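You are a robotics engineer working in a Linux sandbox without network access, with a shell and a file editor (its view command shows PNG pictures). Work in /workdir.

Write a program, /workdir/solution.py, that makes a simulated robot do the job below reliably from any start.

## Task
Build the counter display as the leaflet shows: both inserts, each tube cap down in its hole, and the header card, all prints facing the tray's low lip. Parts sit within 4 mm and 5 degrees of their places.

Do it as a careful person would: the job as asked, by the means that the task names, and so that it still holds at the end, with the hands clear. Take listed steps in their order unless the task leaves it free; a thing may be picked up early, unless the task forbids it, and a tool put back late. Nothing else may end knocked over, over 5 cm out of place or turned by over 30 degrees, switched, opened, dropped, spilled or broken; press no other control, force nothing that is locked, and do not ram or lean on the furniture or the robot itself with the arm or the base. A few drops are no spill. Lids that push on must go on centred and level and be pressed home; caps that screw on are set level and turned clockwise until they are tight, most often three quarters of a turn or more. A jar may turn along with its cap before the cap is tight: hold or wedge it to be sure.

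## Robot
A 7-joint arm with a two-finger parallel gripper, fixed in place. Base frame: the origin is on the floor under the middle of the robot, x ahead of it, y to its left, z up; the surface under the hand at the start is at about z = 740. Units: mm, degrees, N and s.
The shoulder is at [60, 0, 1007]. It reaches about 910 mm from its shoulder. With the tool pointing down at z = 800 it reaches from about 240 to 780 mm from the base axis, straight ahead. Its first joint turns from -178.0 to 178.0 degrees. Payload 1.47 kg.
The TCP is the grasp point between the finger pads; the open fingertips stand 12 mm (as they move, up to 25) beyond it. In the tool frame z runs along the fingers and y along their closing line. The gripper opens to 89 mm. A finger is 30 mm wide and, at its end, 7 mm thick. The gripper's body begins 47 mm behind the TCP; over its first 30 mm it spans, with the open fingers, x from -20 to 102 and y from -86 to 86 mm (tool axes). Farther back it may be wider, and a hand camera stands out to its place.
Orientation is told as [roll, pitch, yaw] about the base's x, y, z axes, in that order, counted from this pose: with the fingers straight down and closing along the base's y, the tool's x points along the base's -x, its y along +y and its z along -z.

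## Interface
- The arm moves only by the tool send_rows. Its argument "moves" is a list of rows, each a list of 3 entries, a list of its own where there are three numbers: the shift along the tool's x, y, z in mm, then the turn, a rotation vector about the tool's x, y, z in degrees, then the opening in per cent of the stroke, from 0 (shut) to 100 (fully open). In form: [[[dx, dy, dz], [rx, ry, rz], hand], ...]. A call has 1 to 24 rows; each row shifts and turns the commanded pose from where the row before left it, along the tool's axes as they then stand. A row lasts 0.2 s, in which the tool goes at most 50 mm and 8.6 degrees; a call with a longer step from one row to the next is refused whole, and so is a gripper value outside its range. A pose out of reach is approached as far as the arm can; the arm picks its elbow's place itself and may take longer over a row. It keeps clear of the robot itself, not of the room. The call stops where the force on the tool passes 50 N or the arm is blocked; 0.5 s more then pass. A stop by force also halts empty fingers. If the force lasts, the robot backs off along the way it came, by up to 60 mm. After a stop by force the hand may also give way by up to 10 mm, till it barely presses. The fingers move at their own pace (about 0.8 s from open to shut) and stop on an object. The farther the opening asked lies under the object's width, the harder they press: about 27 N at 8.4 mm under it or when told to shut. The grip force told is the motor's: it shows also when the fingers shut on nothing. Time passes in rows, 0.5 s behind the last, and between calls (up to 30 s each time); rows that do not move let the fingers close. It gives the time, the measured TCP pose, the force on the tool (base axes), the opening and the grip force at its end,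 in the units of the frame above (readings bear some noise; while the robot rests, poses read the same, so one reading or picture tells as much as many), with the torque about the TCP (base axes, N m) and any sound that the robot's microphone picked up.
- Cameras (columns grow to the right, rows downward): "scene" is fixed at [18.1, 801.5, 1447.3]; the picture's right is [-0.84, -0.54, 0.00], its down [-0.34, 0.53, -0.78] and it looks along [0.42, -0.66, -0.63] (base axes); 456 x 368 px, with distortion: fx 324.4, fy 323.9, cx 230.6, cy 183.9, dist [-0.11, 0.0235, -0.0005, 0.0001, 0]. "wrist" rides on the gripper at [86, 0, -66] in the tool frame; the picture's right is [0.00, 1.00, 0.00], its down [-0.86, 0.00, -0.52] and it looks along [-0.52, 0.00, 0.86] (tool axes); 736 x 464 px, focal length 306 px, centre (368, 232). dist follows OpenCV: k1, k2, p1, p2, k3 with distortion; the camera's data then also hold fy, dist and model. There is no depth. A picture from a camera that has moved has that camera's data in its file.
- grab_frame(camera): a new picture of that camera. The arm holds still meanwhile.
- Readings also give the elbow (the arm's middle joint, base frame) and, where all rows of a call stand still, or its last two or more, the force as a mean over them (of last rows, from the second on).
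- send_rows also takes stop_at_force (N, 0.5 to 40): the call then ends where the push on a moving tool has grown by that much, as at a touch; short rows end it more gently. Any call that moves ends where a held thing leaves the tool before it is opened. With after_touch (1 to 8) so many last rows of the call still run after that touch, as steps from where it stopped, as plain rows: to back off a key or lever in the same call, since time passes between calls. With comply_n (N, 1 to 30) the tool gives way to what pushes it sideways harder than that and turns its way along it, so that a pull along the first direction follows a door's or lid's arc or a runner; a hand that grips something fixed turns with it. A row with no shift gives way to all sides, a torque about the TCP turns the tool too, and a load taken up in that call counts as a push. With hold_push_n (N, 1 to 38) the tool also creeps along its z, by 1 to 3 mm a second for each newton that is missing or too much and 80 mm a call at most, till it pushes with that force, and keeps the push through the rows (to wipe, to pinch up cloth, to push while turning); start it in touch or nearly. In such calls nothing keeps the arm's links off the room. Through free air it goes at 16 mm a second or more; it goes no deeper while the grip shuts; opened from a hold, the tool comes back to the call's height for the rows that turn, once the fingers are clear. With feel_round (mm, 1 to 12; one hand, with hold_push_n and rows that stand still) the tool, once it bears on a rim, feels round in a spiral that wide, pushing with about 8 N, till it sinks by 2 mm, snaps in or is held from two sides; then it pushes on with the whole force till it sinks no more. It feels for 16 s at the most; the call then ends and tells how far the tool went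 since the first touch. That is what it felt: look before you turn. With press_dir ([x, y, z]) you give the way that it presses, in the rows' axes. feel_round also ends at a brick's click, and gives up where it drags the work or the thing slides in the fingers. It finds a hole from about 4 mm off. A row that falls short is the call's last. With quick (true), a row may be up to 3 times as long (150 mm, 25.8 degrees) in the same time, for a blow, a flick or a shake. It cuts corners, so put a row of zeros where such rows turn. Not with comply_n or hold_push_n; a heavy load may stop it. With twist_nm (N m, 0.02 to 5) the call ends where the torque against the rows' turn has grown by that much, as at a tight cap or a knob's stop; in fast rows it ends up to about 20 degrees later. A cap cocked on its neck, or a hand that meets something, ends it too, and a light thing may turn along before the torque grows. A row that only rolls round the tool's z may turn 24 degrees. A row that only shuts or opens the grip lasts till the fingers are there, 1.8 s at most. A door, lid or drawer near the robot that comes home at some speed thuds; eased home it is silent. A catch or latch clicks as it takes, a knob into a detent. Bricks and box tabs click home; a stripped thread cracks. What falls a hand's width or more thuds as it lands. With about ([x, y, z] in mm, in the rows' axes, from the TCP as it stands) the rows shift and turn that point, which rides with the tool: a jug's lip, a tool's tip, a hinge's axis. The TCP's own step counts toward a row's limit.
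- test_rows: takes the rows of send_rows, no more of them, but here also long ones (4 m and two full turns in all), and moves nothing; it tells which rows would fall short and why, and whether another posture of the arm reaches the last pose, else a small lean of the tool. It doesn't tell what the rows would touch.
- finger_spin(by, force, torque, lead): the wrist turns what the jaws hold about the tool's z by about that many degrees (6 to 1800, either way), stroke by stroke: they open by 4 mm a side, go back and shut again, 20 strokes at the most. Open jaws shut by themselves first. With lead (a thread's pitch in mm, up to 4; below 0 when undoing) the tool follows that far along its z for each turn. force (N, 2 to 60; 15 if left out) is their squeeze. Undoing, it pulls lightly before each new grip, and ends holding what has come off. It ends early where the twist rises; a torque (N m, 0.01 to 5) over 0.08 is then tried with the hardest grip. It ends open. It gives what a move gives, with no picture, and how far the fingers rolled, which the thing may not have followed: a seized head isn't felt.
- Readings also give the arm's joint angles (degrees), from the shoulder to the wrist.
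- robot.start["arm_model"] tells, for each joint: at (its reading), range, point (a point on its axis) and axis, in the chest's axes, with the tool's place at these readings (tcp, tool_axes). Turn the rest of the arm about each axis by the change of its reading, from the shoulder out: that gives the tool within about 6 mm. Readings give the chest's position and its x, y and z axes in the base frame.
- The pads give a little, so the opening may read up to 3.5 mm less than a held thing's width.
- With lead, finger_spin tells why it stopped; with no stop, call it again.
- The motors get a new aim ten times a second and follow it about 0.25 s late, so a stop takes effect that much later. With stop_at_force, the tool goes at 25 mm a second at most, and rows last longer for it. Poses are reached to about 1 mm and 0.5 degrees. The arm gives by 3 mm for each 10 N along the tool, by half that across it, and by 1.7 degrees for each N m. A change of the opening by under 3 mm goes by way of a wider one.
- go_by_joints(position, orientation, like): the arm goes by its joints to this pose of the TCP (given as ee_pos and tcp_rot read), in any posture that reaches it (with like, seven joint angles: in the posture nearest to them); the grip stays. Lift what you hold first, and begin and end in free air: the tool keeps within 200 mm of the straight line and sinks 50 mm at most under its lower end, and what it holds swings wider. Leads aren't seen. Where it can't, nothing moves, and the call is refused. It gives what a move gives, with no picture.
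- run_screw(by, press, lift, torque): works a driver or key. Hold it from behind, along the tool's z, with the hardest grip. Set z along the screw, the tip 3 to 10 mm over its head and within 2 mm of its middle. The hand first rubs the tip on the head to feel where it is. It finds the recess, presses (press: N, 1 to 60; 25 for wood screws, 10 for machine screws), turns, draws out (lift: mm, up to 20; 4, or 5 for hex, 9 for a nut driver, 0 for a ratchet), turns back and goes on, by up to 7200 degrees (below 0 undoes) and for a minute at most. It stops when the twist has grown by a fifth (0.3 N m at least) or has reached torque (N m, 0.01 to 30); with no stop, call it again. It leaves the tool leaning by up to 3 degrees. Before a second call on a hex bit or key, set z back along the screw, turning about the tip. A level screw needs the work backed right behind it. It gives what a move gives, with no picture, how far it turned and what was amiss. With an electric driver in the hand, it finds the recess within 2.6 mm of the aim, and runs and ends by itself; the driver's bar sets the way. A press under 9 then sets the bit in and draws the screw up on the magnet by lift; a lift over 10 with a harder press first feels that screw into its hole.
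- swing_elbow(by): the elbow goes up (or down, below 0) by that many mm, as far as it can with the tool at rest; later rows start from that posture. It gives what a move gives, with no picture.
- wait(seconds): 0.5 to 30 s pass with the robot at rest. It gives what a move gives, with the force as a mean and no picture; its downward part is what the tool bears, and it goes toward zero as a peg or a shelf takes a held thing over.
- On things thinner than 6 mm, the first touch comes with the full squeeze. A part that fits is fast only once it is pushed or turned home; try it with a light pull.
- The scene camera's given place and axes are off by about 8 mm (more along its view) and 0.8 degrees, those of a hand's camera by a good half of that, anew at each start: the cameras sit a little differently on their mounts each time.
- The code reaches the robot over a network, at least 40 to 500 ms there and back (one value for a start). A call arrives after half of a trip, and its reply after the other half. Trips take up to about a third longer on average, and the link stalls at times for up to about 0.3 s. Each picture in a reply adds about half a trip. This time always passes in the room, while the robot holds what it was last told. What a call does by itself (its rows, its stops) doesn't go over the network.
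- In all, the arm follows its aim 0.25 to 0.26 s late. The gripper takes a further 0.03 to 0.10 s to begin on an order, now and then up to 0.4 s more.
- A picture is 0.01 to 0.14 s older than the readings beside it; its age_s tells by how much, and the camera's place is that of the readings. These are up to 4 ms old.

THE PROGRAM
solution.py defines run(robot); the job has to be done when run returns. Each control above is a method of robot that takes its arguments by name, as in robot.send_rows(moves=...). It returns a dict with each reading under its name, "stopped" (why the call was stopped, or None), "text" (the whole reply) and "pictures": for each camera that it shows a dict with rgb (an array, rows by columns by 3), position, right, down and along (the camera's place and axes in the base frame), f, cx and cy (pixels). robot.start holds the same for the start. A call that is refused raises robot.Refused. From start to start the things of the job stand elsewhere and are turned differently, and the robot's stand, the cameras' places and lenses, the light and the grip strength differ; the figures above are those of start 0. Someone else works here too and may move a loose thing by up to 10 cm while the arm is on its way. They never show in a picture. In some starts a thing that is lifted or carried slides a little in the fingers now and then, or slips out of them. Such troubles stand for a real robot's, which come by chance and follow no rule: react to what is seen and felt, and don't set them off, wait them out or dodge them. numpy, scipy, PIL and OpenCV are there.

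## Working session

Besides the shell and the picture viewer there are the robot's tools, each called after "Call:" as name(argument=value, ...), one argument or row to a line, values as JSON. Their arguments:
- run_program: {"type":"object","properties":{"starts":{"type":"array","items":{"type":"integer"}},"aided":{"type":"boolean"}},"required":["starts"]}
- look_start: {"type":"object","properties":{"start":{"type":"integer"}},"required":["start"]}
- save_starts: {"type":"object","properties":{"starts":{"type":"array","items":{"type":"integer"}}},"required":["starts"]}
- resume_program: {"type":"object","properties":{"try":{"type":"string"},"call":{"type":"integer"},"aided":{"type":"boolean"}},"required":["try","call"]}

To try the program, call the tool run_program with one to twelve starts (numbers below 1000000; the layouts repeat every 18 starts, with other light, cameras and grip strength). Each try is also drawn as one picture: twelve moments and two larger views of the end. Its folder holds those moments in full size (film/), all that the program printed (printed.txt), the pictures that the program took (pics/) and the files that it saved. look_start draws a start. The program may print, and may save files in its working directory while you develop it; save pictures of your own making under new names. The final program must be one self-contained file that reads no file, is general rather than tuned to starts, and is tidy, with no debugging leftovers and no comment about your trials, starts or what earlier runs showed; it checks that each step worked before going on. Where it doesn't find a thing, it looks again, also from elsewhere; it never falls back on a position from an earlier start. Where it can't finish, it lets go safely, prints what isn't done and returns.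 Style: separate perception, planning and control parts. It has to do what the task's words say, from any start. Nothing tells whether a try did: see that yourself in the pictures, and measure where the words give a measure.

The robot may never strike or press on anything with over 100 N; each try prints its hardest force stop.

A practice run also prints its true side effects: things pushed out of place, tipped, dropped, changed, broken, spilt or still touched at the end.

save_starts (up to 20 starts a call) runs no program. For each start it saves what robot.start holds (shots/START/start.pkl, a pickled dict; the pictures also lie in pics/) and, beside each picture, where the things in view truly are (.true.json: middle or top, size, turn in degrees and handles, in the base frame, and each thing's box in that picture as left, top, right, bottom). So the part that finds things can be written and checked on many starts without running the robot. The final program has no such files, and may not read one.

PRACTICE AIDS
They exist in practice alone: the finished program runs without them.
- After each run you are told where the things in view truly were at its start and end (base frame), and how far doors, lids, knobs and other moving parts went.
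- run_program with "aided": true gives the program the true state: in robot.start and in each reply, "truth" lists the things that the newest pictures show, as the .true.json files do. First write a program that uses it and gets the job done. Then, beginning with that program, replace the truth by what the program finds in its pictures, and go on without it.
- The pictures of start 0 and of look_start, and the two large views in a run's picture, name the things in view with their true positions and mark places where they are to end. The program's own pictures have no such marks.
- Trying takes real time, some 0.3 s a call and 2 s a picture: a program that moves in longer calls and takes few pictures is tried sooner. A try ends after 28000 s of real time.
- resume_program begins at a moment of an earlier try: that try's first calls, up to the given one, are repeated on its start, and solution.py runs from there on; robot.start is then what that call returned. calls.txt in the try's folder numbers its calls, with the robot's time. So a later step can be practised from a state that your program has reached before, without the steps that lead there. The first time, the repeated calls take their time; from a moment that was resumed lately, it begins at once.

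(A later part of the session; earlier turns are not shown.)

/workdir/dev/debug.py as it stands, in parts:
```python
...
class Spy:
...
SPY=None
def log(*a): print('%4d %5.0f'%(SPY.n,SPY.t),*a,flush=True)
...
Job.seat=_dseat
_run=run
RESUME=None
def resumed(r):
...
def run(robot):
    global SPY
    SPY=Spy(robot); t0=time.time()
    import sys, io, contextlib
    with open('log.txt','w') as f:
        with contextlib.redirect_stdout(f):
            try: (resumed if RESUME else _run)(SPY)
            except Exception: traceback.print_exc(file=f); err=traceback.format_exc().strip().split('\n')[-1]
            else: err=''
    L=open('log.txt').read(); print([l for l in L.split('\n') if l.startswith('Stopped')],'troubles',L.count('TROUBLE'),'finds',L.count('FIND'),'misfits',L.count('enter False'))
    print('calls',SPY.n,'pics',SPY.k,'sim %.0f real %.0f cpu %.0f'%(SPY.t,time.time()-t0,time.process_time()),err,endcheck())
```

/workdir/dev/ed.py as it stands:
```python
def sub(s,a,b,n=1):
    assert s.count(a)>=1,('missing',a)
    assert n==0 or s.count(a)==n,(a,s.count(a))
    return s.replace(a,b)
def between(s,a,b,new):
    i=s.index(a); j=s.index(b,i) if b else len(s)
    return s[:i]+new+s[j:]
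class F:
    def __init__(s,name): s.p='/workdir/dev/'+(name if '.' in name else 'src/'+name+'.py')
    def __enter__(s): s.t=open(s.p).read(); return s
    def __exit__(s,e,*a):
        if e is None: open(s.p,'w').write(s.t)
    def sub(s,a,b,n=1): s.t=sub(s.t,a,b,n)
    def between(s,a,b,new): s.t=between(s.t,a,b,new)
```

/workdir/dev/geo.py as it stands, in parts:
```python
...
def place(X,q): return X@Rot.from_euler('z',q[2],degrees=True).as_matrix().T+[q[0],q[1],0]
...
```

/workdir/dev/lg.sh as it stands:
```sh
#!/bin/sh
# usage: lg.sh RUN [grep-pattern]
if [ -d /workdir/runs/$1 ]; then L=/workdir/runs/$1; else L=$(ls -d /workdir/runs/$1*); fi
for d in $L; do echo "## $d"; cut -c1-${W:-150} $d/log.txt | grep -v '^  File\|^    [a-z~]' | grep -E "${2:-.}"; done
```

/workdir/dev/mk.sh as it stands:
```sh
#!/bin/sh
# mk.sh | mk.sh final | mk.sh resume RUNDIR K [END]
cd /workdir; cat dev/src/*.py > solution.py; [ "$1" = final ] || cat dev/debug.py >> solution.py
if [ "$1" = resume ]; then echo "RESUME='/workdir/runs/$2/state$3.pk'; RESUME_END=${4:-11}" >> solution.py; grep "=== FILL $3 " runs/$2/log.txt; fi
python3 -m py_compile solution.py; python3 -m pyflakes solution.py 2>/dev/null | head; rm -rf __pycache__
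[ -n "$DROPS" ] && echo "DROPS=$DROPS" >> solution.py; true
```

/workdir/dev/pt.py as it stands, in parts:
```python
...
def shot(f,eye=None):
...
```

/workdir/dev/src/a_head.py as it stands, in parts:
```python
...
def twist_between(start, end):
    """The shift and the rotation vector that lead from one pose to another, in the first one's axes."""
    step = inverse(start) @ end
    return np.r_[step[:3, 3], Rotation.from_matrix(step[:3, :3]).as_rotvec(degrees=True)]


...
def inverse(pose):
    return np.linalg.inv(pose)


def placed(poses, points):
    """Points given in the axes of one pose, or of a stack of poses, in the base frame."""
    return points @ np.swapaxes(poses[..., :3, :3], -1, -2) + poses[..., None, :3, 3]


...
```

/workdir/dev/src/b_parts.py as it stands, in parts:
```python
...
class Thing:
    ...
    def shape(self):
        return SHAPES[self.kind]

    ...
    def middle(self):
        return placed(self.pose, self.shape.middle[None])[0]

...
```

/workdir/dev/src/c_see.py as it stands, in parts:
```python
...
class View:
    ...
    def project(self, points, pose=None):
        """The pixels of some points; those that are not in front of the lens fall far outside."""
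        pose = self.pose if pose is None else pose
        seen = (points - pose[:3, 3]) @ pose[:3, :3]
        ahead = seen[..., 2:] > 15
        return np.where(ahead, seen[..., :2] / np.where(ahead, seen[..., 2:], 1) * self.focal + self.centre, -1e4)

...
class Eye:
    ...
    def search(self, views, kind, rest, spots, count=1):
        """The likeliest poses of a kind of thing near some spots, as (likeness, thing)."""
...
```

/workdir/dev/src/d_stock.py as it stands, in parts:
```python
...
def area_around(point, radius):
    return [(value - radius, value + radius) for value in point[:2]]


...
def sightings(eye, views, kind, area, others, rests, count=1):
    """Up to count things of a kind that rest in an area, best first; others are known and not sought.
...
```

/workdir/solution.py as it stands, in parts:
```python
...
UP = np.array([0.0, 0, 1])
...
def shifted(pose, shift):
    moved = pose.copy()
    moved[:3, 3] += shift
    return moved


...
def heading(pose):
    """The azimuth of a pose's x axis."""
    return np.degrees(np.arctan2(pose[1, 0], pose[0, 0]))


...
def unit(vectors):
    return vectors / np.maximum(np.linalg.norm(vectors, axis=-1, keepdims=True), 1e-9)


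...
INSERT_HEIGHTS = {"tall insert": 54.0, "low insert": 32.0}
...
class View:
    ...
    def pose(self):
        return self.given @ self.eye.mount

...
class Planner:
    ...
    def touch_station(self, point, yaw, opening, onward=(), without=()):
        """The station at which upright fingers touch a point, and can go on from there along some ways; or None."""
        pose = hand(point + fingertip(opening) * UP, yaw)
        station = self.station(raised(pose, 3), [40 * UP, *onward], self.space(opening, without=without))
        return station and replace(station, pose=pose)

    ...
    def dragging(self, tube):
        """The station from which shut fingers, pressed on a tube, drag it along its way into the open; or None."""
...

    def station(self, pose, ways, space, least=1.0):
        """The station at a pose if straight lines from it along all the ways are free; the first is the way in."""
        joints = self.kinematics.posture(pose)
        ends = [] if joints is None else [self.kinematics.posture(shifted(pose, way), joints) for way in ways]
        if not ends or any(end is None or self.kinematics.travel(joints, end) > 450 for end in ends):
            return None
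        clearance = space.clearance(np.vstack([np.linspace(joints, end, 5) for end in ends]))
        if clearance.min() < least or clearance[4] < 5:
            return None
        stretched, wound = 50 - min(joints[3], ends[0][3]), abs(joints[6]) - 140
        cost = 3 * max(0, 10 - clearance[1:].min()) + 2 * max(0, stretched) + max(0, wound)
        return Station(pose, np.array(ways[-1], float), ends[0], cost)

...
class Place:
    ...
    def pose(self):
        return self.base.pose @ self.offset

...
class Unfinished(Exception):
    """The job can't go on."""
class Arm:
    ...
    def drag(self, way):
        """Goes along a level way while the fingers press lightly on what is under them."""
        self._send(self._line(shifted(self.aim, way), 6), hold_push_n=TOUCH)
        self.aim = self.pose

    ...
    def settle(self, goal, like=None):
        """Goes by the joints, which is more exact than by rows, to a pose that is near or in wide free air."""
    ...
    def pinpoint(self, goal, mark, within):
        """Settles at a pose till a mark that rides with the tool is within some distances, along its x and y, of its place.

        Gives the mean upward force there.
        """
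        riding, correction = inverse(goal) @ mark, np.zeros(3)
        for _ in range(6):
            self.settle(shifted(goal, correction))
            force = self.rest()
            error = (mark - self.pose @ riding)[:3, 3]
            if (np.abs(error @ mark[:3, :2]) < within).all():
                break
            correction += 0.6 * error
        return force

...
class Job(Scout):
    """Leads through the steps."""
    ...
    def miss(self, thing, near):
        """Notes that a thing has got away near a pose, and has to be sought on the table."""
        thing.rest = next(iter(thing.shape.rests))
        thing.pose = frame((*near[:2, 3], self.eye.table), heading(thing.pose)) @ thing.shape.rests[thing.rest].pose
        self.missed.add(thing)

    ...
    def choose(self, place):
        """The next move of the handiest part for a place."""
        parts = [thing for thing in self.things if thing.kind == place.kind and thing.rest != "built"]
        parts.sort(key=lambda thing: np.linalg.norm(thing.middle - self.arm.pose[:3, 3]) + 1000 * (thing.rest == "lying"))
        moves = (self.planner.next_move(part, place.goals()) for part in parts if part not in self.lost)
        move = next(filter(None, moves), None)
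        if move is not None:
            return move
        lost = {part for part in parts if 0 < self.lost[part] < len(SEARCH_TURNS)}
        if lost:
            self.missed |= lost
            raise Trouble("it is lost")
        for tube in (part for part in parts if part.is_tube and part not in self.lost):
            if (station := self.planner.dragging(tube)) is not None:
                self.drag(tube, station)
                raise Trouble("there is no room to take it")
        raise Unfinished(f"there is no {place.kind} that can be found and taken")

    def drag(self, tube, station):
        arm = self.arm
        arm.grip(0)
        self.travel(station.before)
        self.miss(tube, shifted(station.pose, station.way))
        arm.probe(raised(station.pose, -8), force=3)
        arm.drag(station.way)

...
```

```bash
cd /workdir && W=200 dev/lg.sh 036_start79 | tail -32
```

```text
  45    90 calibrated [2.0, -0.82, -9.31, 0.29, 0.12, -0.32] table 740.3
  45    90 === FILL 0 tall insert [ 0.  25.3  4. ]
  45    90 take tall insert upright [601.2 305.  767.3] -> built [519.5  58.2 771.3] top cost 0/0/16
  51   108   refit p011 tall insert True 0.91 moved [-0.   0.2  0. ] err [0.2 0.2 0.3 0.2] tilt 0
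  58   118   hold p012 True 0.85 [ 0.2 -0.2 -0.4 -0.2 -0.4 -0.1] err [ 0.6 -0.4  0.4  0.3] tilt 0 w 55.0
  58   118   took w 55.0
  62   126   hold p013 True 0.84 [-0.4 -0.3 -0.2 -0.5  0.4 -0. ] err [ 0.1  0.1 -0.4 -0.4] tilt 0 w 55.0
  62   126   display p013 True  moved [ 0.  -0.6] [ 0.6 -0.1  0.3 -0.3]
  68   134   dips True [-0.5 -0.2 -4.5] n 6 [-0.5, -0.5, 0.2] [-0.02, 0.03, 0.01]
  71   139    stop: stopped in row 4: the force on the [520.4, 57.8, 803.2] [0.4, 0.0, 1.6] [-0.01, -0.1, 0.02] w 55.0
  71   139   bottoms True -0.4
  71   139   enter True at [ 0.9 -0.2 -0.4] [0.4, 0.0, 1.6] [-0.01, -0.1, 0.02]
  75   143   display p014 True (np.int64(432), np.float64(0.79)) moved [0.6 0. ] [ 0.2 -0.1  0.3 -0.3] [ 0.4  0.3  0.3 -0.3]
  75   143   confirm True err [ 0.4  0.3  0.3 -0.3] tilt 0
  75   143 === FILL 1 low insert [  0.  -31.2   4. ]
  75   143 take low insert upright [553.8 537.8 756.3] -> built [536.  111.9 760.3] top cost 16/2/23
  80   151   refit p015 low insert True 0.91 moved [-0.3 -0.   0. ] err [-0.5 -0.2  0.3 -0.2] tilt 0
  87   161   hold p016 True 0.89 [-0.2  0.1 -0.6  0.2  0.3 -0.2] err [-0.5 -0.1  0.1 -0.3] tilt 0 w 54.8
  87   161   took w 54.8
  91   168   hold p017 True 0.78 [-0.7  0.  -0.5 -0.1  0.2  0. ] err [-0.6 -0.1 -0.5 -0.4] tilt 0 w 54.8
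  91   168   display p017 True (np.int64(121), np.float64(0.54)) moved [0.  0.1] [ 0.3  0.1  0.3 -0.3] [ 0.5  0.4  0.3 -0.4]
 106   189   enter True at [ 0.9 -8.9 24.3] [-0.4, 0.2, -0.5] [0.02, -0.02, -0.01]
 112   199    stop: stopped in row 11: the force on th [535.1, 112.0, 817.7] [0.4, -0.1, 0.5] [0.0, 0.01, -0.01] w 20.1
 112   199   bottoms False 16.5
 115   202   refit p018 low insert False 0.29 moved [0. 0. 0.] err [  0.2   1.2 -13.7  -0.1] tilt 9
 115   202   display p018 True (np.int64(268), np.float64(0.45)) moved [ 0.3 -0.8] [-0.5 -0.7  0.3 -0.1] [-0.  -0.5  0.3 -0.2] [  0.2   1.2 -13.7  -0.1]
 115   202   refit p018 low insert False 0.29 moved [0. 0. 0.] err [  0.2   1.2 -13.7  -0.1] tilt 9
 115   202   confirm False None
 115   202 FIND low insert [536.2 111.2 756.3]
 131   232   display p022 True (np.int64(311), np.float64(0.85)) moved [0.6 0.9] [ 0.1  0.1  0.3 -0.1] [ 0.2 -0.2  0.3 -0.2]
 131   232   found True askew [536.6 110.1 773.5] err [ 0.6  0.1 -0.5  0. ] tilt 9
Stopped: there is no low insert that can be found and taken. Not done: low insert, pink tube, pink tube, cream tube, cream tube, green tube, green tube, green tube, pink tube, card.
```

View /workdir/runs/036_start79/film.png

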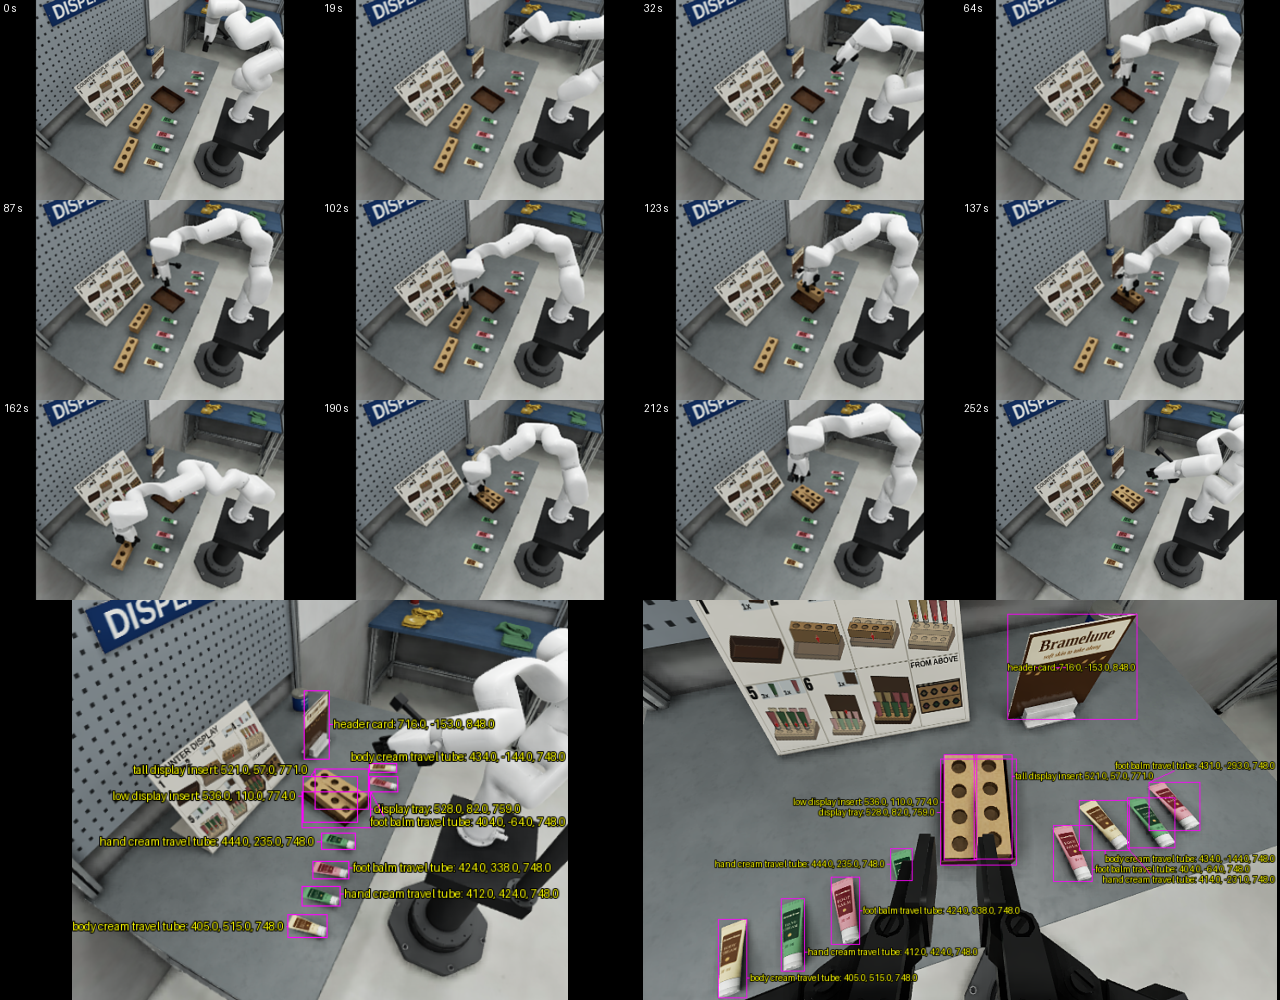

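```bash
cd /workdir && cat > dev/t16.py <<'E'
exec(open('/workdir/dev/pt.py').read())
ims=[]
for k in (18,19,20,21):
    v=shot(f'/workdir/runs/036_start79/p{k:03d}.pkl')
    c=v.project(v.get('tray').middle[None])[0].astype(int)
    im=v.rgb.clip(0,255).astype(np.uint8)[:,:,::-1]
    if k>18:
        x0,y0=max(0,c[0]-138),max(0,c[1]-87); im=cv2.resize(im[y0:y0+174,x0:x0+276],(736,464),interpolation=cv2.INTER_CUBIC)
    ims.append(im)
cv2.imwrite('/tmp/a.png',np.vstack([np.hstack(ims[:2]),np.hstack(ims[2:])]))
views=[shot(f'/workdir/runs/036_start79/p{k:03d}.pkl') for k in (19,20,21,22)]
v=views[-1]; eye=v.eye
for w in views: w.eye=eye
low=v.get('low insert'); oth=[t for t in v.things if t is not low]
f=sightings(eye,views,'low insert',area_around(low.middle,190),oth,low.shape.rests)
print(twist_between(v.get('tray').pose,f[0].pose), placed(inverse(v.get('tray').pose)@f[0].pose,low.shape.corners))
E
python3 dev/t16.py
```

```text
[  -3.15  -30.17   17.41  -13.73    0.24 -179.33] [[ 90.18  -2.41   3.1 ]
 [ 95.05  -2.49  34.72]
 [ 90.31 -57.41   2.94]
 [ 95.18 -57.49  34.57]
 [-96.62  -2.93  31.88]
 [-91.74  -3.01  63.5 ]
 [-96.49 -57.93  31.72]
 [-91.61 -58.01  63.35]]
```

View /tmp/a.png

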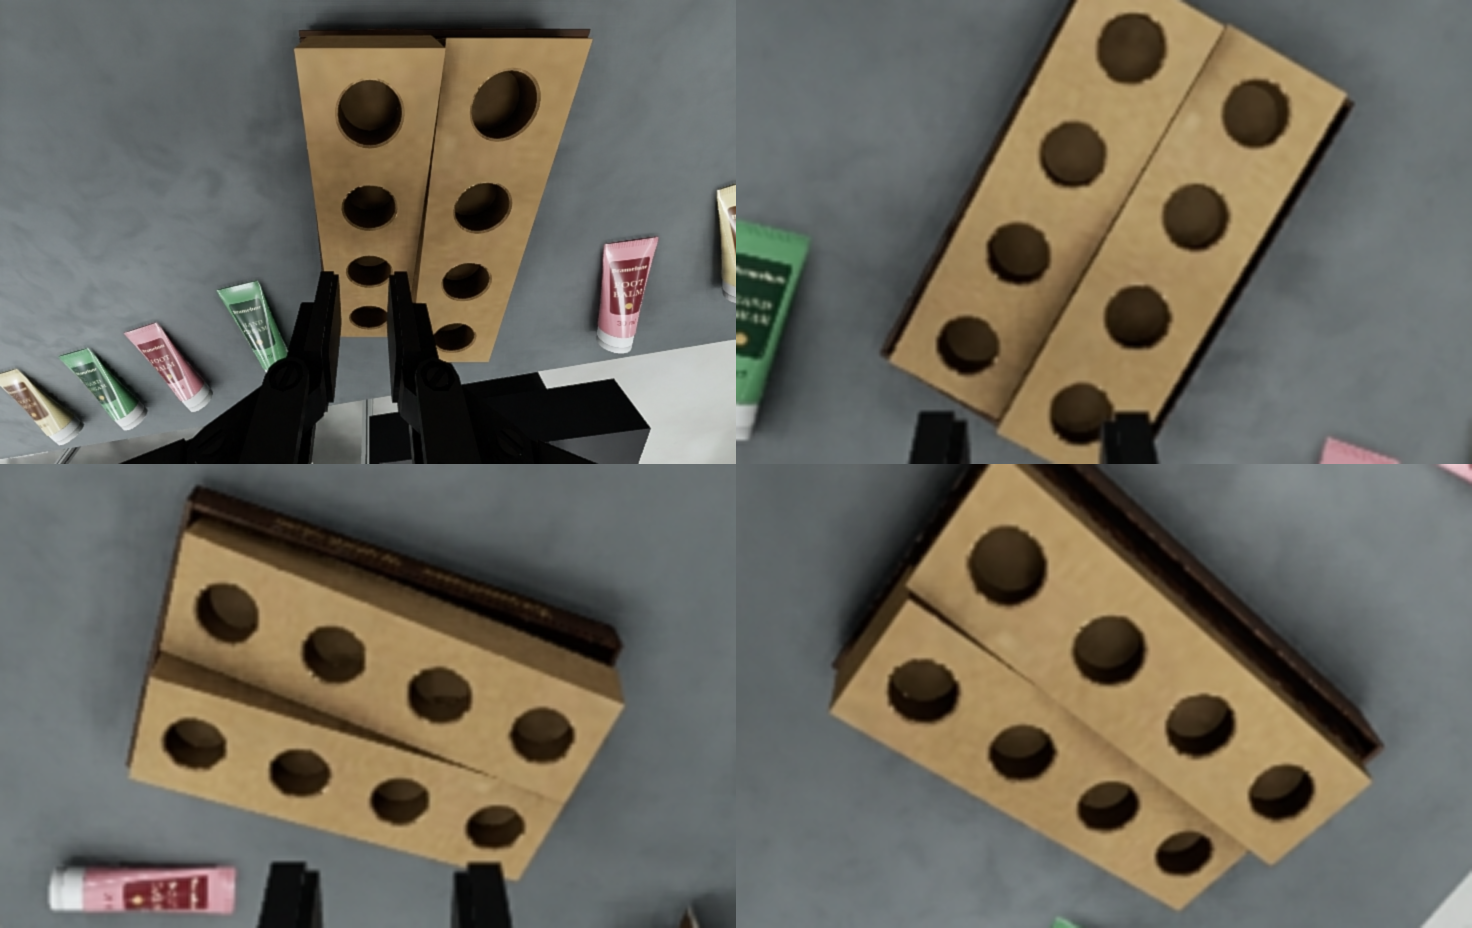

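```bash
cd /workdir && python3 - <<'E'
import glob,re
for f in sorted(glob.glob('runs/03[2-6]_start*/log.txt')):
    L=open(f).read().split('\n'); on=False; prev=None; out=[]
    for l in L:
        if '=== FILL 1 ' in l: on=True
        if '=== FILL 2 ' in l: break
        if not on or not l.strip() or not l.split()[0].isdigit(): continue
        if 'display' in l: prev=int(l.split()[0])
        m=re.search(r'enter (\w+) at \[(.*?)\]',l)
        if m: out.append('%s x=%s n=%d'%(m[1][0],m[2].split()[0],int(l.split()[0])-prev))
        m=re.search(r'bottoms (\w+) (\S+)',l)
        if m: out.append(m[2])
    print(f[5:16],*out,end=' | ')
E
sed -n 95,108p runs/036_start79/calls.txt | cut -c1-330
```

```text
032_start36 T x=-0.1 n=5 -0.0 | 032_start42 T x=-0.5 n=5 -0.2 | 032_start43 T x=-0.1 n=15 -0.2 | 032_start51 T x=0.3 n=11 -0.1 | 032_start52 T x=-0.5 n=15 -0.0 | 032_start53 T x=0.3 n=5 -0.1 | 033_start36 | 034_start54 T x=-0.1 n=5 -0.2 | 034_start55 T x=-0.1 n=7 -0.2 | 034_start56 T x=1. n=15 -0.1 | 034_start57 T x=0.4 n=5 -0.0 | 034_start58 T x=-0. n=13 -0.0 | 034_start59 T x=-0.8 n=15 -0.0 | 034_start60 T x=-0.1 n=5 -0.2 | 034_start61 T x=-0.2 n=5 -0.3 | 034_start62 T x=1.3 n=15 -0.2 | 034_start63 T x=-0.4 n=5 -0.3 | 034_start64 T x=0.1 n=11 0.1 | 034_start65 T x=-0.2 n=9 -0.1 | 035_start66 T x=-0.4 n=5 -0.0 | 035_start67 | 035_start68 T x=-0.3 n=5 -0.0 | 035_start69 T x=-0.2 n=5 0.1 | 035_start70 T x=-0.1 n=5 -0.0 | 035_start71 T x=-0.1 n=5 -0.3 | 035_start72 T x=0.1 n=5 0.3 | 035_start73 T x=0.4 n=5 -0.2 | 035_start74 T x=-0.2 n=9 -0.1 | 035_start75 T x=-0.2 n=7 -0.1 | 035_start76 T x=0. n=15 -0.2 | 035_start77 T x=0.4 n=9 -0.2 | 036_start67 T x=0.1 n=5 -0.1 | 036_start78 T x=0.2 n=11 0.1 | 036_start79 T x=0.9 n=15 16.5 | 036_start80 T x=-0.2 n=5 -0.1 | 036_start81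 T x=-0.7 n=15 -0.0 | 036_start82 T x=0.2 n=5 -0.2 | 036_start83 T x=0.3 n=15 -0.7 | 036_start84 T x=-0.3 n=5 -0.3 | 036_start85 T x=0. n=5 -0.0 | 036_start86 T x=-0.1 n=5 -0.3 | 036_start87 T x=-0.2 n=5 0.2 | 036_start88 T x=-0.2 n=5 0.1 | 95 175.2 s go_by_joints
96 176.6 s wait
97 177.6 s go_by_joints
98 178.9 s wait
99 180.0 s go_by_joints
100 181.3 s wait
101 182.4 s go_by_joints
102 183.8 s wait
103 185.0 s go_by_joints
104 186.3 s wait
105 187.4 s go_by_joints
106 188.7 s wait
107 190.0 s send_rows
108 191.3 s send_rows
```

```bash
cd /workdir && python3 - <<'E'
exec(open('/workdir/dev/ed.py').read())
with F('f_control') as f:
    f.sub('''        Gives the mean upward force there.
''','''        The distances grow a little with each try. Gives the mean upward force there.
''')
    f.sub("        for _ in range(6):\n            self.settle(shifted(goal, correction))","        for slack in np.linspace(1, 2.2, 13):\n            self.settle(shifted(goal, correction))")
    f.sub("(np.abs(error @ mark[:3, :2]) < within).all()","(np.abs(error @ mark[:3, :2]) < np.multiply(within, slack)).all()")
with F('e_plan') as f:
    f.sub('''    def station(self, pose, ways, space, least=1.0):''','''    def easing(self, insert, place):
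        """The station from which shut fingers, pressed on an insert that is caught on a rim, slide it off into its place; or None."""
        top = placed(insert.pose, INSERT_HEIGHTS[insert.kind] * UP[None])[0]
        downhill = unit(insert.pose[:3, 2] * (1, 1, 0))
        way = (place[:3, 3] - insert.middle) * (1, 1, 0) + 4 * downhill
        stations = (self.touch_station(top, heading(insert.pose) + turn, 0, [way], [insert]) for turn in (0, 180, 90, -90))
        return min(filter(None, stations), key=lambda station: station.cost, default=None)

    def station(self, pose, ways, space, least=1.0):''')
with F('h_job') as f:
    f.sub('''        for tube in (part for part in parts if part.is_tube and part not in self.lost):
            if (station := self.planner.dragging(tube)) is not None:
                self.drag(tube, station)
''','''        for part in (part for part in parts if (part.is_tube or part.rest == "askew") and part not in self.lost):
            station = self.planner.dragging(part) if part.is_tube else self.planner.easing(part, place.pose)
            if station is not None:
                self.drag(part, station)
''')
    f.sub("def drag(self, tube, station):","def drag(self, thing, station):")
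    f.sub("        self.miss(tube, shifted(station.pose, station.way))\n","        self.miss(thing, shifted(station.pose, station.way))\n")
s=open('/workdir/dev/debug.py').read()
s=s.replace("_run=run\n","""LOWOFF=[]
_tipped=Job.enter_tipped
def _otipped(s,place,pose):
    r=_tipped(s,place,pose)
    if r and LOWOFF:
        o=LOWOFF[SPY.seed%len(LOWOFF)]; log('=== LOWOFF',o); s.arm.settle(shifted(s.arm.aim,place.pose[:3,:3]@o))
    return r
Job.enter_tipped=_otipped
_run=run
""")
s=s.replace("SPY=Spy(robot); t0","SPY=Spy(robot); import os; SPY.seed=int(os.getcwd().split('start')[-1].split('/')[0]) if 'start' in os.getcwd() else int(robot.start['ee_pos'][0]*10); t0")
s=s.replace("_run=run\n","""STOP_AT=None
_fill=Job.fill
def _sfill(s,p):
    if STOP_AT is not None and p is s.places[STOP_AT]: raise Unfinished('test ends')
    return _fill(s,p)
Job.fill=_sfill
_run=run
""")
open('/workdir/dev/debug.py','w').write(s)
E
dev/mk.sh; echo "STOP_AT=2; LOWOFF=[(2.5,0,0),(-2.5,0,0),(0,-3,0),(4,0,0),(-3,-3,0),(0,-6,0)]" >> solution.py; grep -n "DRAG" dev/debug.py
```

```text
44:wrap(Job,'drag',before=lambda s,t,st:log('DRAG',t.kind,t.middle,st.way))
```

Call:
run_program(
  starts=[78,79,80,81,82,83],
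  aided=true,
)

```text
start 78: the program ran to its end; ended at 272 s after 161 calls; force stops 0; side effects: none; picture: runs/037_start78/film.png
truly, at the start (base frame, mm): display tray middle [559.0, 149.0, 759.0], turned -112.0 degrees; tall display insert middle [601.0, 387.0, 767.0], turned 115.0 degrees; low display insert middle [464.0, 401.0, 756.0], turned -105.0 degrees; header card middle [464.0, -135.0, 848.0], turned -90.0 degrees; body cream travel tube middle [432.0, 573.0, 748.0], turned -88.0 degrees; body cream travel tube middle [346.0, -87.0, 748.0], turned -99.0 degrees; foot balm travel tube middle [318.0, 378.0, 748.0], turned -97.0 degrees; foot balm travel tube middle [348.0, -266.0, 748.0], turned -90.0 degrees; foot balm travel tube middle [326.0, 96.0, 748.0], turned -121.0 degrees; hand cream travel tube middle [322.0, 469.0, 748.0], turned -77.0 degrees; hand cream travel tube middle [359.0, -182.0, 748.0], turned -92.0 degrees; hand cream travel tube middle [317.0, 218.0, 748.0], turned -105.0 degrees; slotted block middle [467.0, -135.0, 757.0], turned -90.0 degrees
truly, at the end (base frame, mm): display tray middle [561.0, 150.0, 759.0], turned -112.0 degrees; tall display insert middle [585.0, 139.0, 771.0], turned 68.0 degrees; low display insert middle [534.0, 160.0, 760.0], turned -112.0 degrees; header card middle [464.0, -135.0, 848.0], turned -90.0 degrees; body cream travel tube middle [432.0, 573.0, 748.0], turned -88.0 degrees; body cream travel tube middle [346.0, -87.0, 748.0], turned -99.0 degrees; foot balm travel tube middle [318.0, 378.0, 748.0], turned -97.0 degrees; foot balm travel tube middle [348.0, -266.0, 748.0], turned -90.0 degrees; foot balm travel tube middle [326.0, 96.0, 748.0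], turned -121.0 degrees; hand cream travel tube middle [322.0, 469.0, 748.0], turned -77.0 degrees; hand cream travel tube middle [359.0, -182.0, 748.0], turned -92.0 degrees; hand cream travel tube middle [317.0, 218.0, 748.0], turned -105.0 degrees; display leaflet middle [805.0, 280.0, 873.0], turned -89.0 degrees
['Stopped: test ends. Not done: pink tube, pink tube, cream tube, cream tube, green tube, green tube, green tube, pink tube, card.'] troubles 1 finds 2 misfits 0
calls 161 pics 28 sim 272 real 210 cpu 43  END card [303.5, 22.0, 2.0] rest [403.3, 13.0, 98.0]

start 79: the program ran to its end; ended at 543 s after 290 calls; force stops 0; side effects: none; picture: runs/037_start79/film.png
truly, at the start (base frame, mm): display tray middle [526.0, 82.0, 759.0], turned 164.0 degrees; tall display insert middle [601.0, 305.0, 767.0], turned -88.0 degrees; low display insert middle [554.0, 538.0, 756.0], turned 98.0 degrees; header card middle [716.0, -153.0, 848.0], turned -91.0 degrees; body cream travel tube middle [405.0, 515.0, 748.0], turned -86.0 degrees; body cream travel tube middle [434.0, -144.0, 748.0], turned -82.0 degrees; foot balm travel tube middle [424.0, 338.0, 748.0], turned -84.0 degrees; foot balm travel tube middle [431.0, -293.0, 748.0], turned -89.0 degrees; foot balm travel tube middle [404.0, -64.0, 748.0], turned -96.0 degrees; hand cream travel tube middle [412.0, 424.0, 748.0], turned -87.0 degrees; hand cream travel tube middle [414.0, -231.0, 748.0], turned -92.0 degrees; hand cream travel tube middle [444.0, 235.0, 748.0], turned -90.0 degrees
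truly, at the end (base frame, mm): display tray middle [528.0, 82.0, 759.0], turned 164.0 degrees; tall display insert middle [521.0, 57.0, 771.0], turned 164.0 degrees; low display insert middle [537.0, 112.0, 760.0], turned 165.0 degrees; header card middle [716.0, -153.0, 848.0], turned -91.0 degrees; body cream travel tube middle [405.0, 515.0, 748.0], turned -86.0 degrees; body cream travel tube middle [434.0, -144.0, 748.0], turned -82.0 degrees; foot balm travel tube middle [424.0, 338.0, 748.0], turned -84.0 degrees; foot balm travel tube middle [431.0, -293.0, 748.0], turned -89.0 degrees; foot balm travel tube middle [404.0, -64.0, 748.0], turned -96.0 degrees; hand cream travel tube middle [412.0, 424.0, 748.0], turned -87.0 degrees; hand cream travel tube middle [414.0, -231.0, 748.0], turned -92.0 degrees; hand cream travel tube middle [444.0, 235.0, 748.0], turned -90.0 degrees; display leaflet middle [852.0, 227.0, 873.0], turned -94.0 degrees
['Stopped: test ends. Not done: pink tube, pink tube, cream tube, cream tube, green tube, green tube, green tube, pink tube, card.'] troubles 1 finds 4 misfits 0
calls 290 pics 50 sim 543 real 334 cpu 65  END card [271.3, 105.0, 2.0] rest [261.3, 114.0, 98.0]

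start 80: the program ran to its end; ended at 219 s after 137 calls; force stops 0; side effects: none; picture: runs/037_start80/film.png
truly, at the start (base frame, mm): display tray middle [660.0, 84.0, 759.0], turned 88.0 degrees; tall display insert middle [740.0, 408.0, 767.0], turned 88.0 degrees; low display insert middle [650.0, 321.0, 756.0], turned 99.0 degrees; header card middle [717.0, -153.0, 848.0], turned -83.0 degrees; body cream travel tube middle [571.0, 477.0, 748.0], turned -106.0 degrees; body cream travel tube middle [554.0, -135.0, 748.0], turned -97.0 degrees; foot balm travel tube middle [506.0, 339.0, 748.0], turned -94.0 degrees; foot balm travel tube middle [504.0, -318.0, 748.0], turned -116.0 degrees; foot balm travel tube middle [516.0, 63.0, 748.0], turned -91.0 degrees; hand cream travel tube middle [509.0, 400.0, 748.0], turned -92.0 degrees; hand cream travel tube middle [592.0, -217.0, 748.0], turned -60.0 degrees; hand cream travel tube middle [508.0, 213.0, 748.0], turned -118.0 degrees
truly, at the end (base frame, mm): display tray middle [659.0, 84.0, 759.0], turned 88.0 degrees; tall display insert middle [633.0, 85.0, 771.0], turned 88.0 degrees; low display insert middle [692.0, 83.0, 760.0], turned 88.0 degrees; header card middle [717.0, -153.0, 848.0], turned -83.0 degrees; body cream travel tube middle [554.0, -135.0, 748.0], turned -97.0 degrees; foot balm travel tube middle [506.0, 339.0, 748.0], turned -94.0 degrees; foot balm travel tube middle [504.0, -318.0, 748.0], turned -116.0 degrees; foot balm travel tube middle [516.0, 63.0, 748.0], turned -91.0 degrees; hand cream travel tube middle [509.0, 400.0, 748.0], turned -92.0 degrees; hand cream travel tube middle [592.0, -217.0, 748.0], turned -60.0 degrees;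 hand cream travel tube middle [508.0, 213.0, 748.0], turned -118.0 degrees; slotted block middle [720.0, -153.0, 757.0], turned -83.0 degrees; display leaflet middle [939.0, 308.0, 873.0], turned -102.0 degrees
['Stopped: test ends. Not done: cream tube, cream tube, pink tube, pink tube, pink tube, green tube, green tube, green tube, card.'] troubles 0 finds 0 misfits 0
calls 137 pics 22 sim 219 real 181 cpu 32  END card [266.0, 171.0, 2.0] rest [245.1, 179.0, 98.0]

start 81: the program ran to its end; ended at 334 s after 199 calls; force stops 0; side effects: none; picture: runs/037_start81/film.png
truly, at the start (base frame, mm): display tray middle [516.0, 209.0, 759.0], turned 21.0 degrees; tall display insert middle [664.0, 458.0, 767.0], turned -99.0 degrees; low display insert middle [563.0, 567.0, 756.0], turned -83.0 degrees; header card middle [617.0, -57.0, 848.0], turned -101.0 degrees; body cream travel tube middle [400.0, 599.0, 748.0], turned -97.0 degrees; body cream travel tube middle [424.0, -33.0, 748.0], turned -78.0 degrees; foot balm travel tube middle [400.0, 425.0, 748.0], turned -91.0 degrees; foot balm travel tube middle [461.0, -209.0, 748.0], turned -100.0 degrees; foot balm travel tube middle [447.0, 65.0, 748.0], turned -85.0 degrees; hand cream travel tube middle [448.0, 523.0, 748.0], turned -98.0 degrees; hand cream travel tube middle [472.0, -130.0, 748.0], turned -89.0 degrees; hand cream travel tube middle [430.0, 348.0, 748.0], turned -92.0 degrees; slotted block middle [620.0, -58.0, 757.0], turned -101.0 degrees
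truly, at the end (base frame, mm): display tray middle [517.0, 211.0, 759.0], turned 21.0 degrees; tall display insert middle [508.0, 235.0, 771.0], turned 21.0 degrees; low display insert middle [528.0, 183.0, 760.0], turned 21.0 degrees; header card middle [617.0, -57.0, 848.0], turned -101.0 degrees; body cream travel tube middle [400.0, 599.0, 748.0], turned -97.0 degrees; body cream travel tube middle [424.0, -33.0, 748.0], turned -78.0 degrees; foot balm travel tube middle [400.0, 425.0, 748.0], turned -91.0 degrees; foot balm travel tube middle [461.0, -209.0, 748.0], turned -100.0 degrees; foot balm travel tube middle [447.0, 65.0, 748.0], turned -85.0 degrees; hand cream travel tube middle [448.0, 523.0, 748.0], turned -98.0 degrees; hand cream travel tube middle [472.0, -130.0, 748.0], turned -89.0 degrees; hand cream travel tube middle [430.0, 348.0, 748.0], turned -92.0 degrees; slotted block middle [620.0, -58.0, 757.0], turned -101.0 degrees
['Stopped: test ends. Not done: cream tube, cream tube, pink tube, pink tube, pink tube, green tube, green tube, green tube, card.'] troubles 2 finds 3 misfits 0
calls 199 pics 36 sim 334 real 232 cpu 50  END card [344.8, 122.0, 2.0] rest [278.8, 113.0, 98.0]

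start 82: the program ran to its end; ended at 777 s after 477 calls; force stops 0; side effects: none; picture: runs/037_start82/film.png
truly, at the start (base frame, mm): display tray middle [614.0, 148.0, 759.0], turned 176.0 degrees; tall display insert middle [745.0, 378.0, 767.0], turned 93.0 degrees; low display insert middle [635.0, 501.0, 756.0], turned -92.0 degrees; header card middle [730.0, -160.0, 848.0], turned -103.0 degrees; body cream travel tube middle [491.0, 563.0, 748.0], turned -91.0 degrees; body cream travel tube middle [479.0, -91.0, 748.0], turned -100.0 degrees; foot balm travel tube middle [494.0, 372.0, 748.0], turned -96.0 degrees; foot balm travel tube middle [613.0, -287.0, 748.0], turned -59.0 degrees; foot balm travel tube middle [628.0, 1.0, 748.0], turned -89.0 degrees; hand cream travel tube middle [503.0, 478.0, 748.0], turned -103.0 degrees; hand cream travel tube middle [565.0, -201.0, 748.0], turned -91.0 degrees; hand cream travel tube middle [533.0, 304.0, 748.0], turned -97.0 degrees
truly, at the end (base frame, mm): display tray middle [623.0, 139.0, 759.0], turned 176.0 degrees; tall display insert middle [622.0, 113.0, 771.0], turned 176.0 degrees; low display insert middle [626.0, 169.0, 760.0], turned -5.0 degrees; header card middle [730.0, -160.0, 848.0], turned -103.0 degrees; body cream travel tube middle [491.0, 563.0, 748.0], turned -91.0 degrees; body cream travel tube middle [479.0, -91.0, 748.0], turned -100.0 degrees; foot balm travel tube middle [494.0, 372.0, 748.0], turned -96.0 degrees; foot balm travel tube middle [613.0, -287.0, 748.0], turned -59.0 degrees; foot balm travel tube middle [628.0, 1.0, 748.0], turned -89.0 degrees; hand cream travel tube middle [503.0, 478.0, 748.0], turned -103.0 degrees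; hand cream travel tube middle [565.0, -201.0, 748.0], turned -91.0 degrees; hand cream travel tube middle [533.0, 304.0, 748.0], turned -97.0 degrees; display leaflet middle [957.0, 205.0, 873.0], turned -80.0 degrees
['Stopped: test ends. Not done: pink tube, pink tube, cream tube, cream tube, green tube, green tube, green tube, pink tube, card.'] troubles 6 finds 9 misfits 0
calls 477 pics 82 sim 777 real 483 cpu 118  END card [264.9, 81.0, 2.0] rest [303.1, 95.0, 98.0]

start 83: the program ran to its end; ended at 1426 s after 655 calls; force stops 0; side effects: none; picture: runs/037_start83/film.png
truly, at the start (base frame, mm): display tray middle [699.0, 79.0, 759.0], turned 91.0 degrees; tall display insert middle [679.0, 330.0, 767.0], turned -84.0 degrees; low display insert middle [588.0, 328.0, 756.0], turned -94.0 degrees; header card middle [631.0, -195.0, 848.0], turned -97.0 degrees; body cream travel tube middle [562.0, 483.0, 748.0], turned -96.0 degrees; body cream travel tube middle [512.0, -186.0, 748.0], turned -87.0 degrees; foot balm travel tube middle [471.0, 281.0, 748.0], turned -81.0 degrees; foot balm travel tube middle [553.0, -349.0, 748.0], turned -64.0 degrees; foot balm travel tube middle [510.0, -112.0, 748.0], turned -78.0 degrees; hand cream travel tube middle [474.0, 385.0, 748.0], turned -111.0 degrees; hand cream travel tube middle [482.0, -260.0, 748.0], turned -105.0 degrees; hand cream travel tube middle [544.0, 108.0, 748.0], turned -83.0 degrees
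truly, at the end (base frame, mm): display tray middle [717.0, 81.0, 759.0], turned 90.0 degrees; tall display insert middle [691.0, 82.0, 771.0], turned -90.0 degrees; low display insert middle [750.0, 81.0, 768.0], turned -90.0 degrees; header card middle [631.0, -195.0, 848.0], turned -97.0 degrees; body cream travel tube middle [562.0, 483.0, 748.0], turned -96.0 degrees; body cream travel tube middle [512.0, -186.0, 748.0], turned -87.0 degrees; foot balm travel tube middle [471.0, 281.0, 748.0], turned -81.0 degrees; foot balm travel tube middle [553.0, -349.0, 748.0], turned -64.0 degrees; foot balm travel tube middle [510.0, -112.0, 748.0], turned -78.0 degrees; hand cream travel tube middle [474.0, 385.0, 748.0], turned -111.0 degrees; hand cream travel tube middle [482.0, -260.0, 748.0], turned -105.0 degrees; hand cream travel tube middle [544.0, 108.0, 748.0], turned -83.0 degrees; display leaflet middle [915.0, 251.0, 873.0], turned -85.0 degrees; slotted block middle [634.0, -195.0, 757.0], turned -97.0 degrees
['Stopped: could not place the low insert: there is no room to take it. Not done: low insert, cream tube, cream tube, pink tube, pink tube, pink tube, green tube, green tube, green tube, card.'] troubles 23 finds 23 misfits 0
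calls 655 pics 111 sim 1426 real 783 cpu 236  END card [277.3, 173.0, 2.0] rest [313.0, 177.0, 98.0]
```

```bash
cd /workdir && for s in 78 79 81 82; do W=140 dev/lg.sh 037_start$s 'LOWOFF|TROUBLE|found|DRAG|take low|bottoms|confirm' | tail -n +4; done;  W=140 dev/lg.sh 037_start83 'LOWOFF|found|DRAG|take low|stop' | tail -n +4 | head -16
```

```text
  74   120 take low insert upright [463.9 400.1 756.5] -> built [530.3 160.7 760.5] top cost 0/0/9
 104   158 === LOWOFF (2.5, 0, 0)
 111   168   bottoms False 15.8
 114   170   confirm False None
 130   195   found True askew [529.4 159.8 773.6] err [-0.6 -0.2 -0.4 -0.4] tilt 8
 130   195 DRAG low insert [529.4 159.8 773.6] [2.8 4.5 0. ]
 135   214   TROUBLE there is no room to take it
 153   243   found True askew [533.7 160.1 759.5] err [-0.3  0.1 -0.5 -0.4] tilt 0
 157   259   bottoms True -0.4
 160   261   confirm True err [ 0.4  0.4  0.5 -0.4] tilt 0
  77   145 take low insert upright [553.2 537.7 756.3] -> built [535.7 111.9 760.3] top cost 16/2/23
  98   178 === LOWOFF (-2.5, 0, 0)
 105   189   bottoms False 16.9
 108   192   confirm False None
 124   220   found True askew [540.  113.5 773.1] err [ 0.  -0.5 -0.9  0.2] tilt 13
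 124   220 take low insert askew [540.  113.5 773.1] -> upright [577.7 305.9 756.3] top cost 120/0/65
 145   261 take low insert upright [577.7 305.9 756.3] -> built [535.8 111.7 760.3] top cost 0/0/12
 165   289 === LOWOFF (-2.5, 0, 0)
 172   300   bottoms False 17.7
 175   303   confirm False None
 191   333   found True askew [538.1 114.4 773.7] err [ 0.1 -0.6 -0.3  0.1] tilt 13
 191   333 take low insert askew [538.1 114.4 773.7] -> upright [577.7 305.9 756.3] top cost 132/0/62
 212   376 take low insert upright [577.7 305.9 756.3] -> built [536.3 113.2 760.3] top cost 0/0/12
 233   411 === LOWOFF (-2.5, 0, 0)
 240   422   bottoms False 16.4
 243   425   confirm False None
 259   454   found True askew [537.  110.4 773.9] err [-0.   0.4 -0.1 -0.3] tilt 9
 259   454 DRAG low insert [537.  110.4 773.9] [-4.9  3.4  0. ]
 264   476   TROUBLE there is no room to take it
 282   510   found True askew [537.  112.1 759.4] err [-0.   0.1 -0.6  0.3] tilt 0
 286   529   bottoms True -0.0
 289   532   confirm True err [0.1 0.1 0.3 0.3] tilt 0
  96   168   bottoms True -0.2
 100   171   confirm True err [-0.6  0.3  0.5 -0.3] tilt 0
 100   171 take low insert upright [562.7 566.9 756.5] -> upright [574.4 385.3 756.5] top cost 30/0/90
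 121   201 take low insert upright [574.4 385.3 756.5] -> built [527.4 179.8 760.5] top cost 0/0/14
 142   224 === LOWOFF (4, 0, 0)
 149   233   bottoms False 15.6
 152   235   confirm False None
 168   259   found True askew [531.2 181.3 773.6] err [ 0.2  0.3 -0.4  0.2] tilt 8
 168   259 DRAG low insert [531.2 181.3 773.6] [-6.3 -1.8  0. ]
 173   276   TROUBLE there is no room to take it
 191   304   found True askew [527.6 182.9 759.9] err [-0.4 -0.1 -0.1  0. ] tilt 0
 195   321   bottoms True -0.2
 198   323   confirm True err [0.2 0.1 0.5 0. ] tilt 0
  95   145 take low insert upright [635.1 500.9 756.3] -> upright [651.9 349.  756.3] top cost 30/0/87
 116   172 take low insert upright [651.9 349.  756.3] -> built [616.2 178.6 760.3] top cost 0/0/13
 138   200 === LOWOFF (-3, -3, 0)
 145   210   bottoms False 18.0
 148   212   confirm False None
 165   238   found True askew [618.8 180.8 773.4] err [-0.2 -0.2 -0.6  0.4] tilt 11
 165   238 take low insert askew [618.8 180.8 773.4] -> upright [651.9 349.  756.3] top cost 132/0/98
 186   277 take low insert upright [651.9 349.  756.3] -> built [616.3 178.1 760.3] top cost 0/0/13
 197   288   TROUBLE the low insert has left the fingers
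 218   321   found True upright [651.2 348.3 756.3] err [-0.8  0.3  0.3 -0.2] tilt 0
 218   321 take low insert upright [651.2 348.3 756.3] -> built [616.3 178.1 760.3] top cost 0/0/13
 239   351 === LOWOFF (-3, -3, 0)
 246   360   bottoms False 18.3
 249   362   confirm False None
 265   387   found True askew [618.2 180.9 773. ] err [ 0.2 -0.1 -1.   0.4] tilt 13
 265   387 take low insert askew [618.2 180.9 773. ] -> upright [651.9 349.  756.3] top cost 120/0/98
 275   411   TROUBLE the fingers missed the low insert
 294   442   found True askew [620.5 179.6 773.6] err [ 0.5 -0.4 -0.4 -0.3] tilt 13
 294   442 take low insert askew [620.5 179.6 773.6] -> upright [651.9 349.  756.3] top cost 120/0/99
 304   467   TROUBLE the fingers missed the low insert
 323   497   found True askew [621.9 178.5 773.3] err [-0.1 -0.5 -0.7 -0.4] tilt 13
 323   497 take low insert askew [621.9 178.5 773.3] -> upright [651.9 349.  756.3] top cost 120/0/99
 332   519   TROUBLE the fingers missed the low insert
 350   549   found True askew [623.7 176.9 773.2] err [-0.3 -0.1 -0.8  0.5] tilt 13
 350   549 take low insert askew [623.7 176.9 773.2] -> upright [651.9 324.  756.3] top cost 120/0/98
 359   571   TROUBLE the fingers missed the low insert
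 378   601   found True askew [626.  173.4 773.4] err [-0.  -0.6 -0.6  0.1] tilt 13
 378   601 take low insert askew [626.  173.4 773.4] -> upright [651.9 324.  756.3] top cost 132/0/98
 398   637 take low insert upright [651.9 324.  756.3] -> built [623.  171.2 760.3] top cost 0/0/11
 418   660 === LOWOFF (-3, -3, 0)
 425   669   bottoms False 15.9
 428   671   confirm False None
 445   698   found True askew [625.3 170.4 773.8] err [ 0.3  0.4 -0.2 -0.5] tilt 9
 445   698 DRAG low insert [625.3 170.4 773.8] [-5.9  0.4  0. ]
 450   717   TROUBLE there is no room to take it
 469   746   found True askew [624.7 169.  759.4] err [-0.3  0.  -0.6  0.4] tilt 0
 473   764   bottoms True -0.1
 476   766   confirm True err [0.3 0.1 0.3 0.5] tilt 0
  76   123 take low insert upright [587.6 327.5 756.6] -> built [730.   78.5 760.6] top cost 0/0/10
  97   150 === LOWOFF (0, -6, 0)
 104   160    stop: stopped in row 13: the force on th [730.6, 79.3, 814.4] [-0.7, 0.2, 0.8] [0.0, 0.0, 0.0] w 20.1
 125   196   found True askew [732.2  78.5 767.8] err [ 0.2  0.5 -0.2  0.4] tilt 18
 125   196 DRAG low insert [732.2  78.5 767.8] [-6.5  0.5  0. ]
 130   217    stop: stopped in row 11: the force on th [727.5, 78.7, 808.4] [0.3, -0.4, -0.1] [-0.01, -0.02, 0.02] w 0.0
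 149   251   found True askew [733.   78.6 767.5] err [-0.  -0.4 -0.5  0.4] tilt 18
 149   251 DRAG low insert [733.   78.6 767.5] [-6.7  0.5  0. ]
 153   270    stop: stopped in row 11: the force on th [728.1, 79.1, 808.4] [0.3, 0.5, 0.2] [0.01, -0.02, 0.02] w 0.0
 172   301   found True askew [733.9  78.6 768. ] err [-0.1 -0.4 -0.   0.4] tilt 18
 172   301 DRAG low insert [733.9  78.6 768. ] [-6.6  0.4  0. ]
 175   316    stop: stopped in row 11: the force on th [728.8, 78.5, 808.3] [0.4, 0.6, 0.7] [-0.01, -0.01, -0.02] w 0.0
 196   355   found True askew [734.6  78.9 767.6] err [-0.4 -0.1 -0.4  0.4] tilt 18
 196   355 DRAG low insert [734.6  78.9 767.6] [-6.2  0.6  0. ]
 200   375    stop: stopped in row 11: the force on th [729.3, 78.7, 808.2] [-0.2, 0.5, -0.3] [-0.03, 0.01, -0.02] w 0.0
 221   415   found True askew [736.3  79.  767.5] err [ 0.3 -0.  -0.5  0.4] tilt 18
```

```bash
cd /workdir && dev/mk.sh
```

```text
(no output)
```

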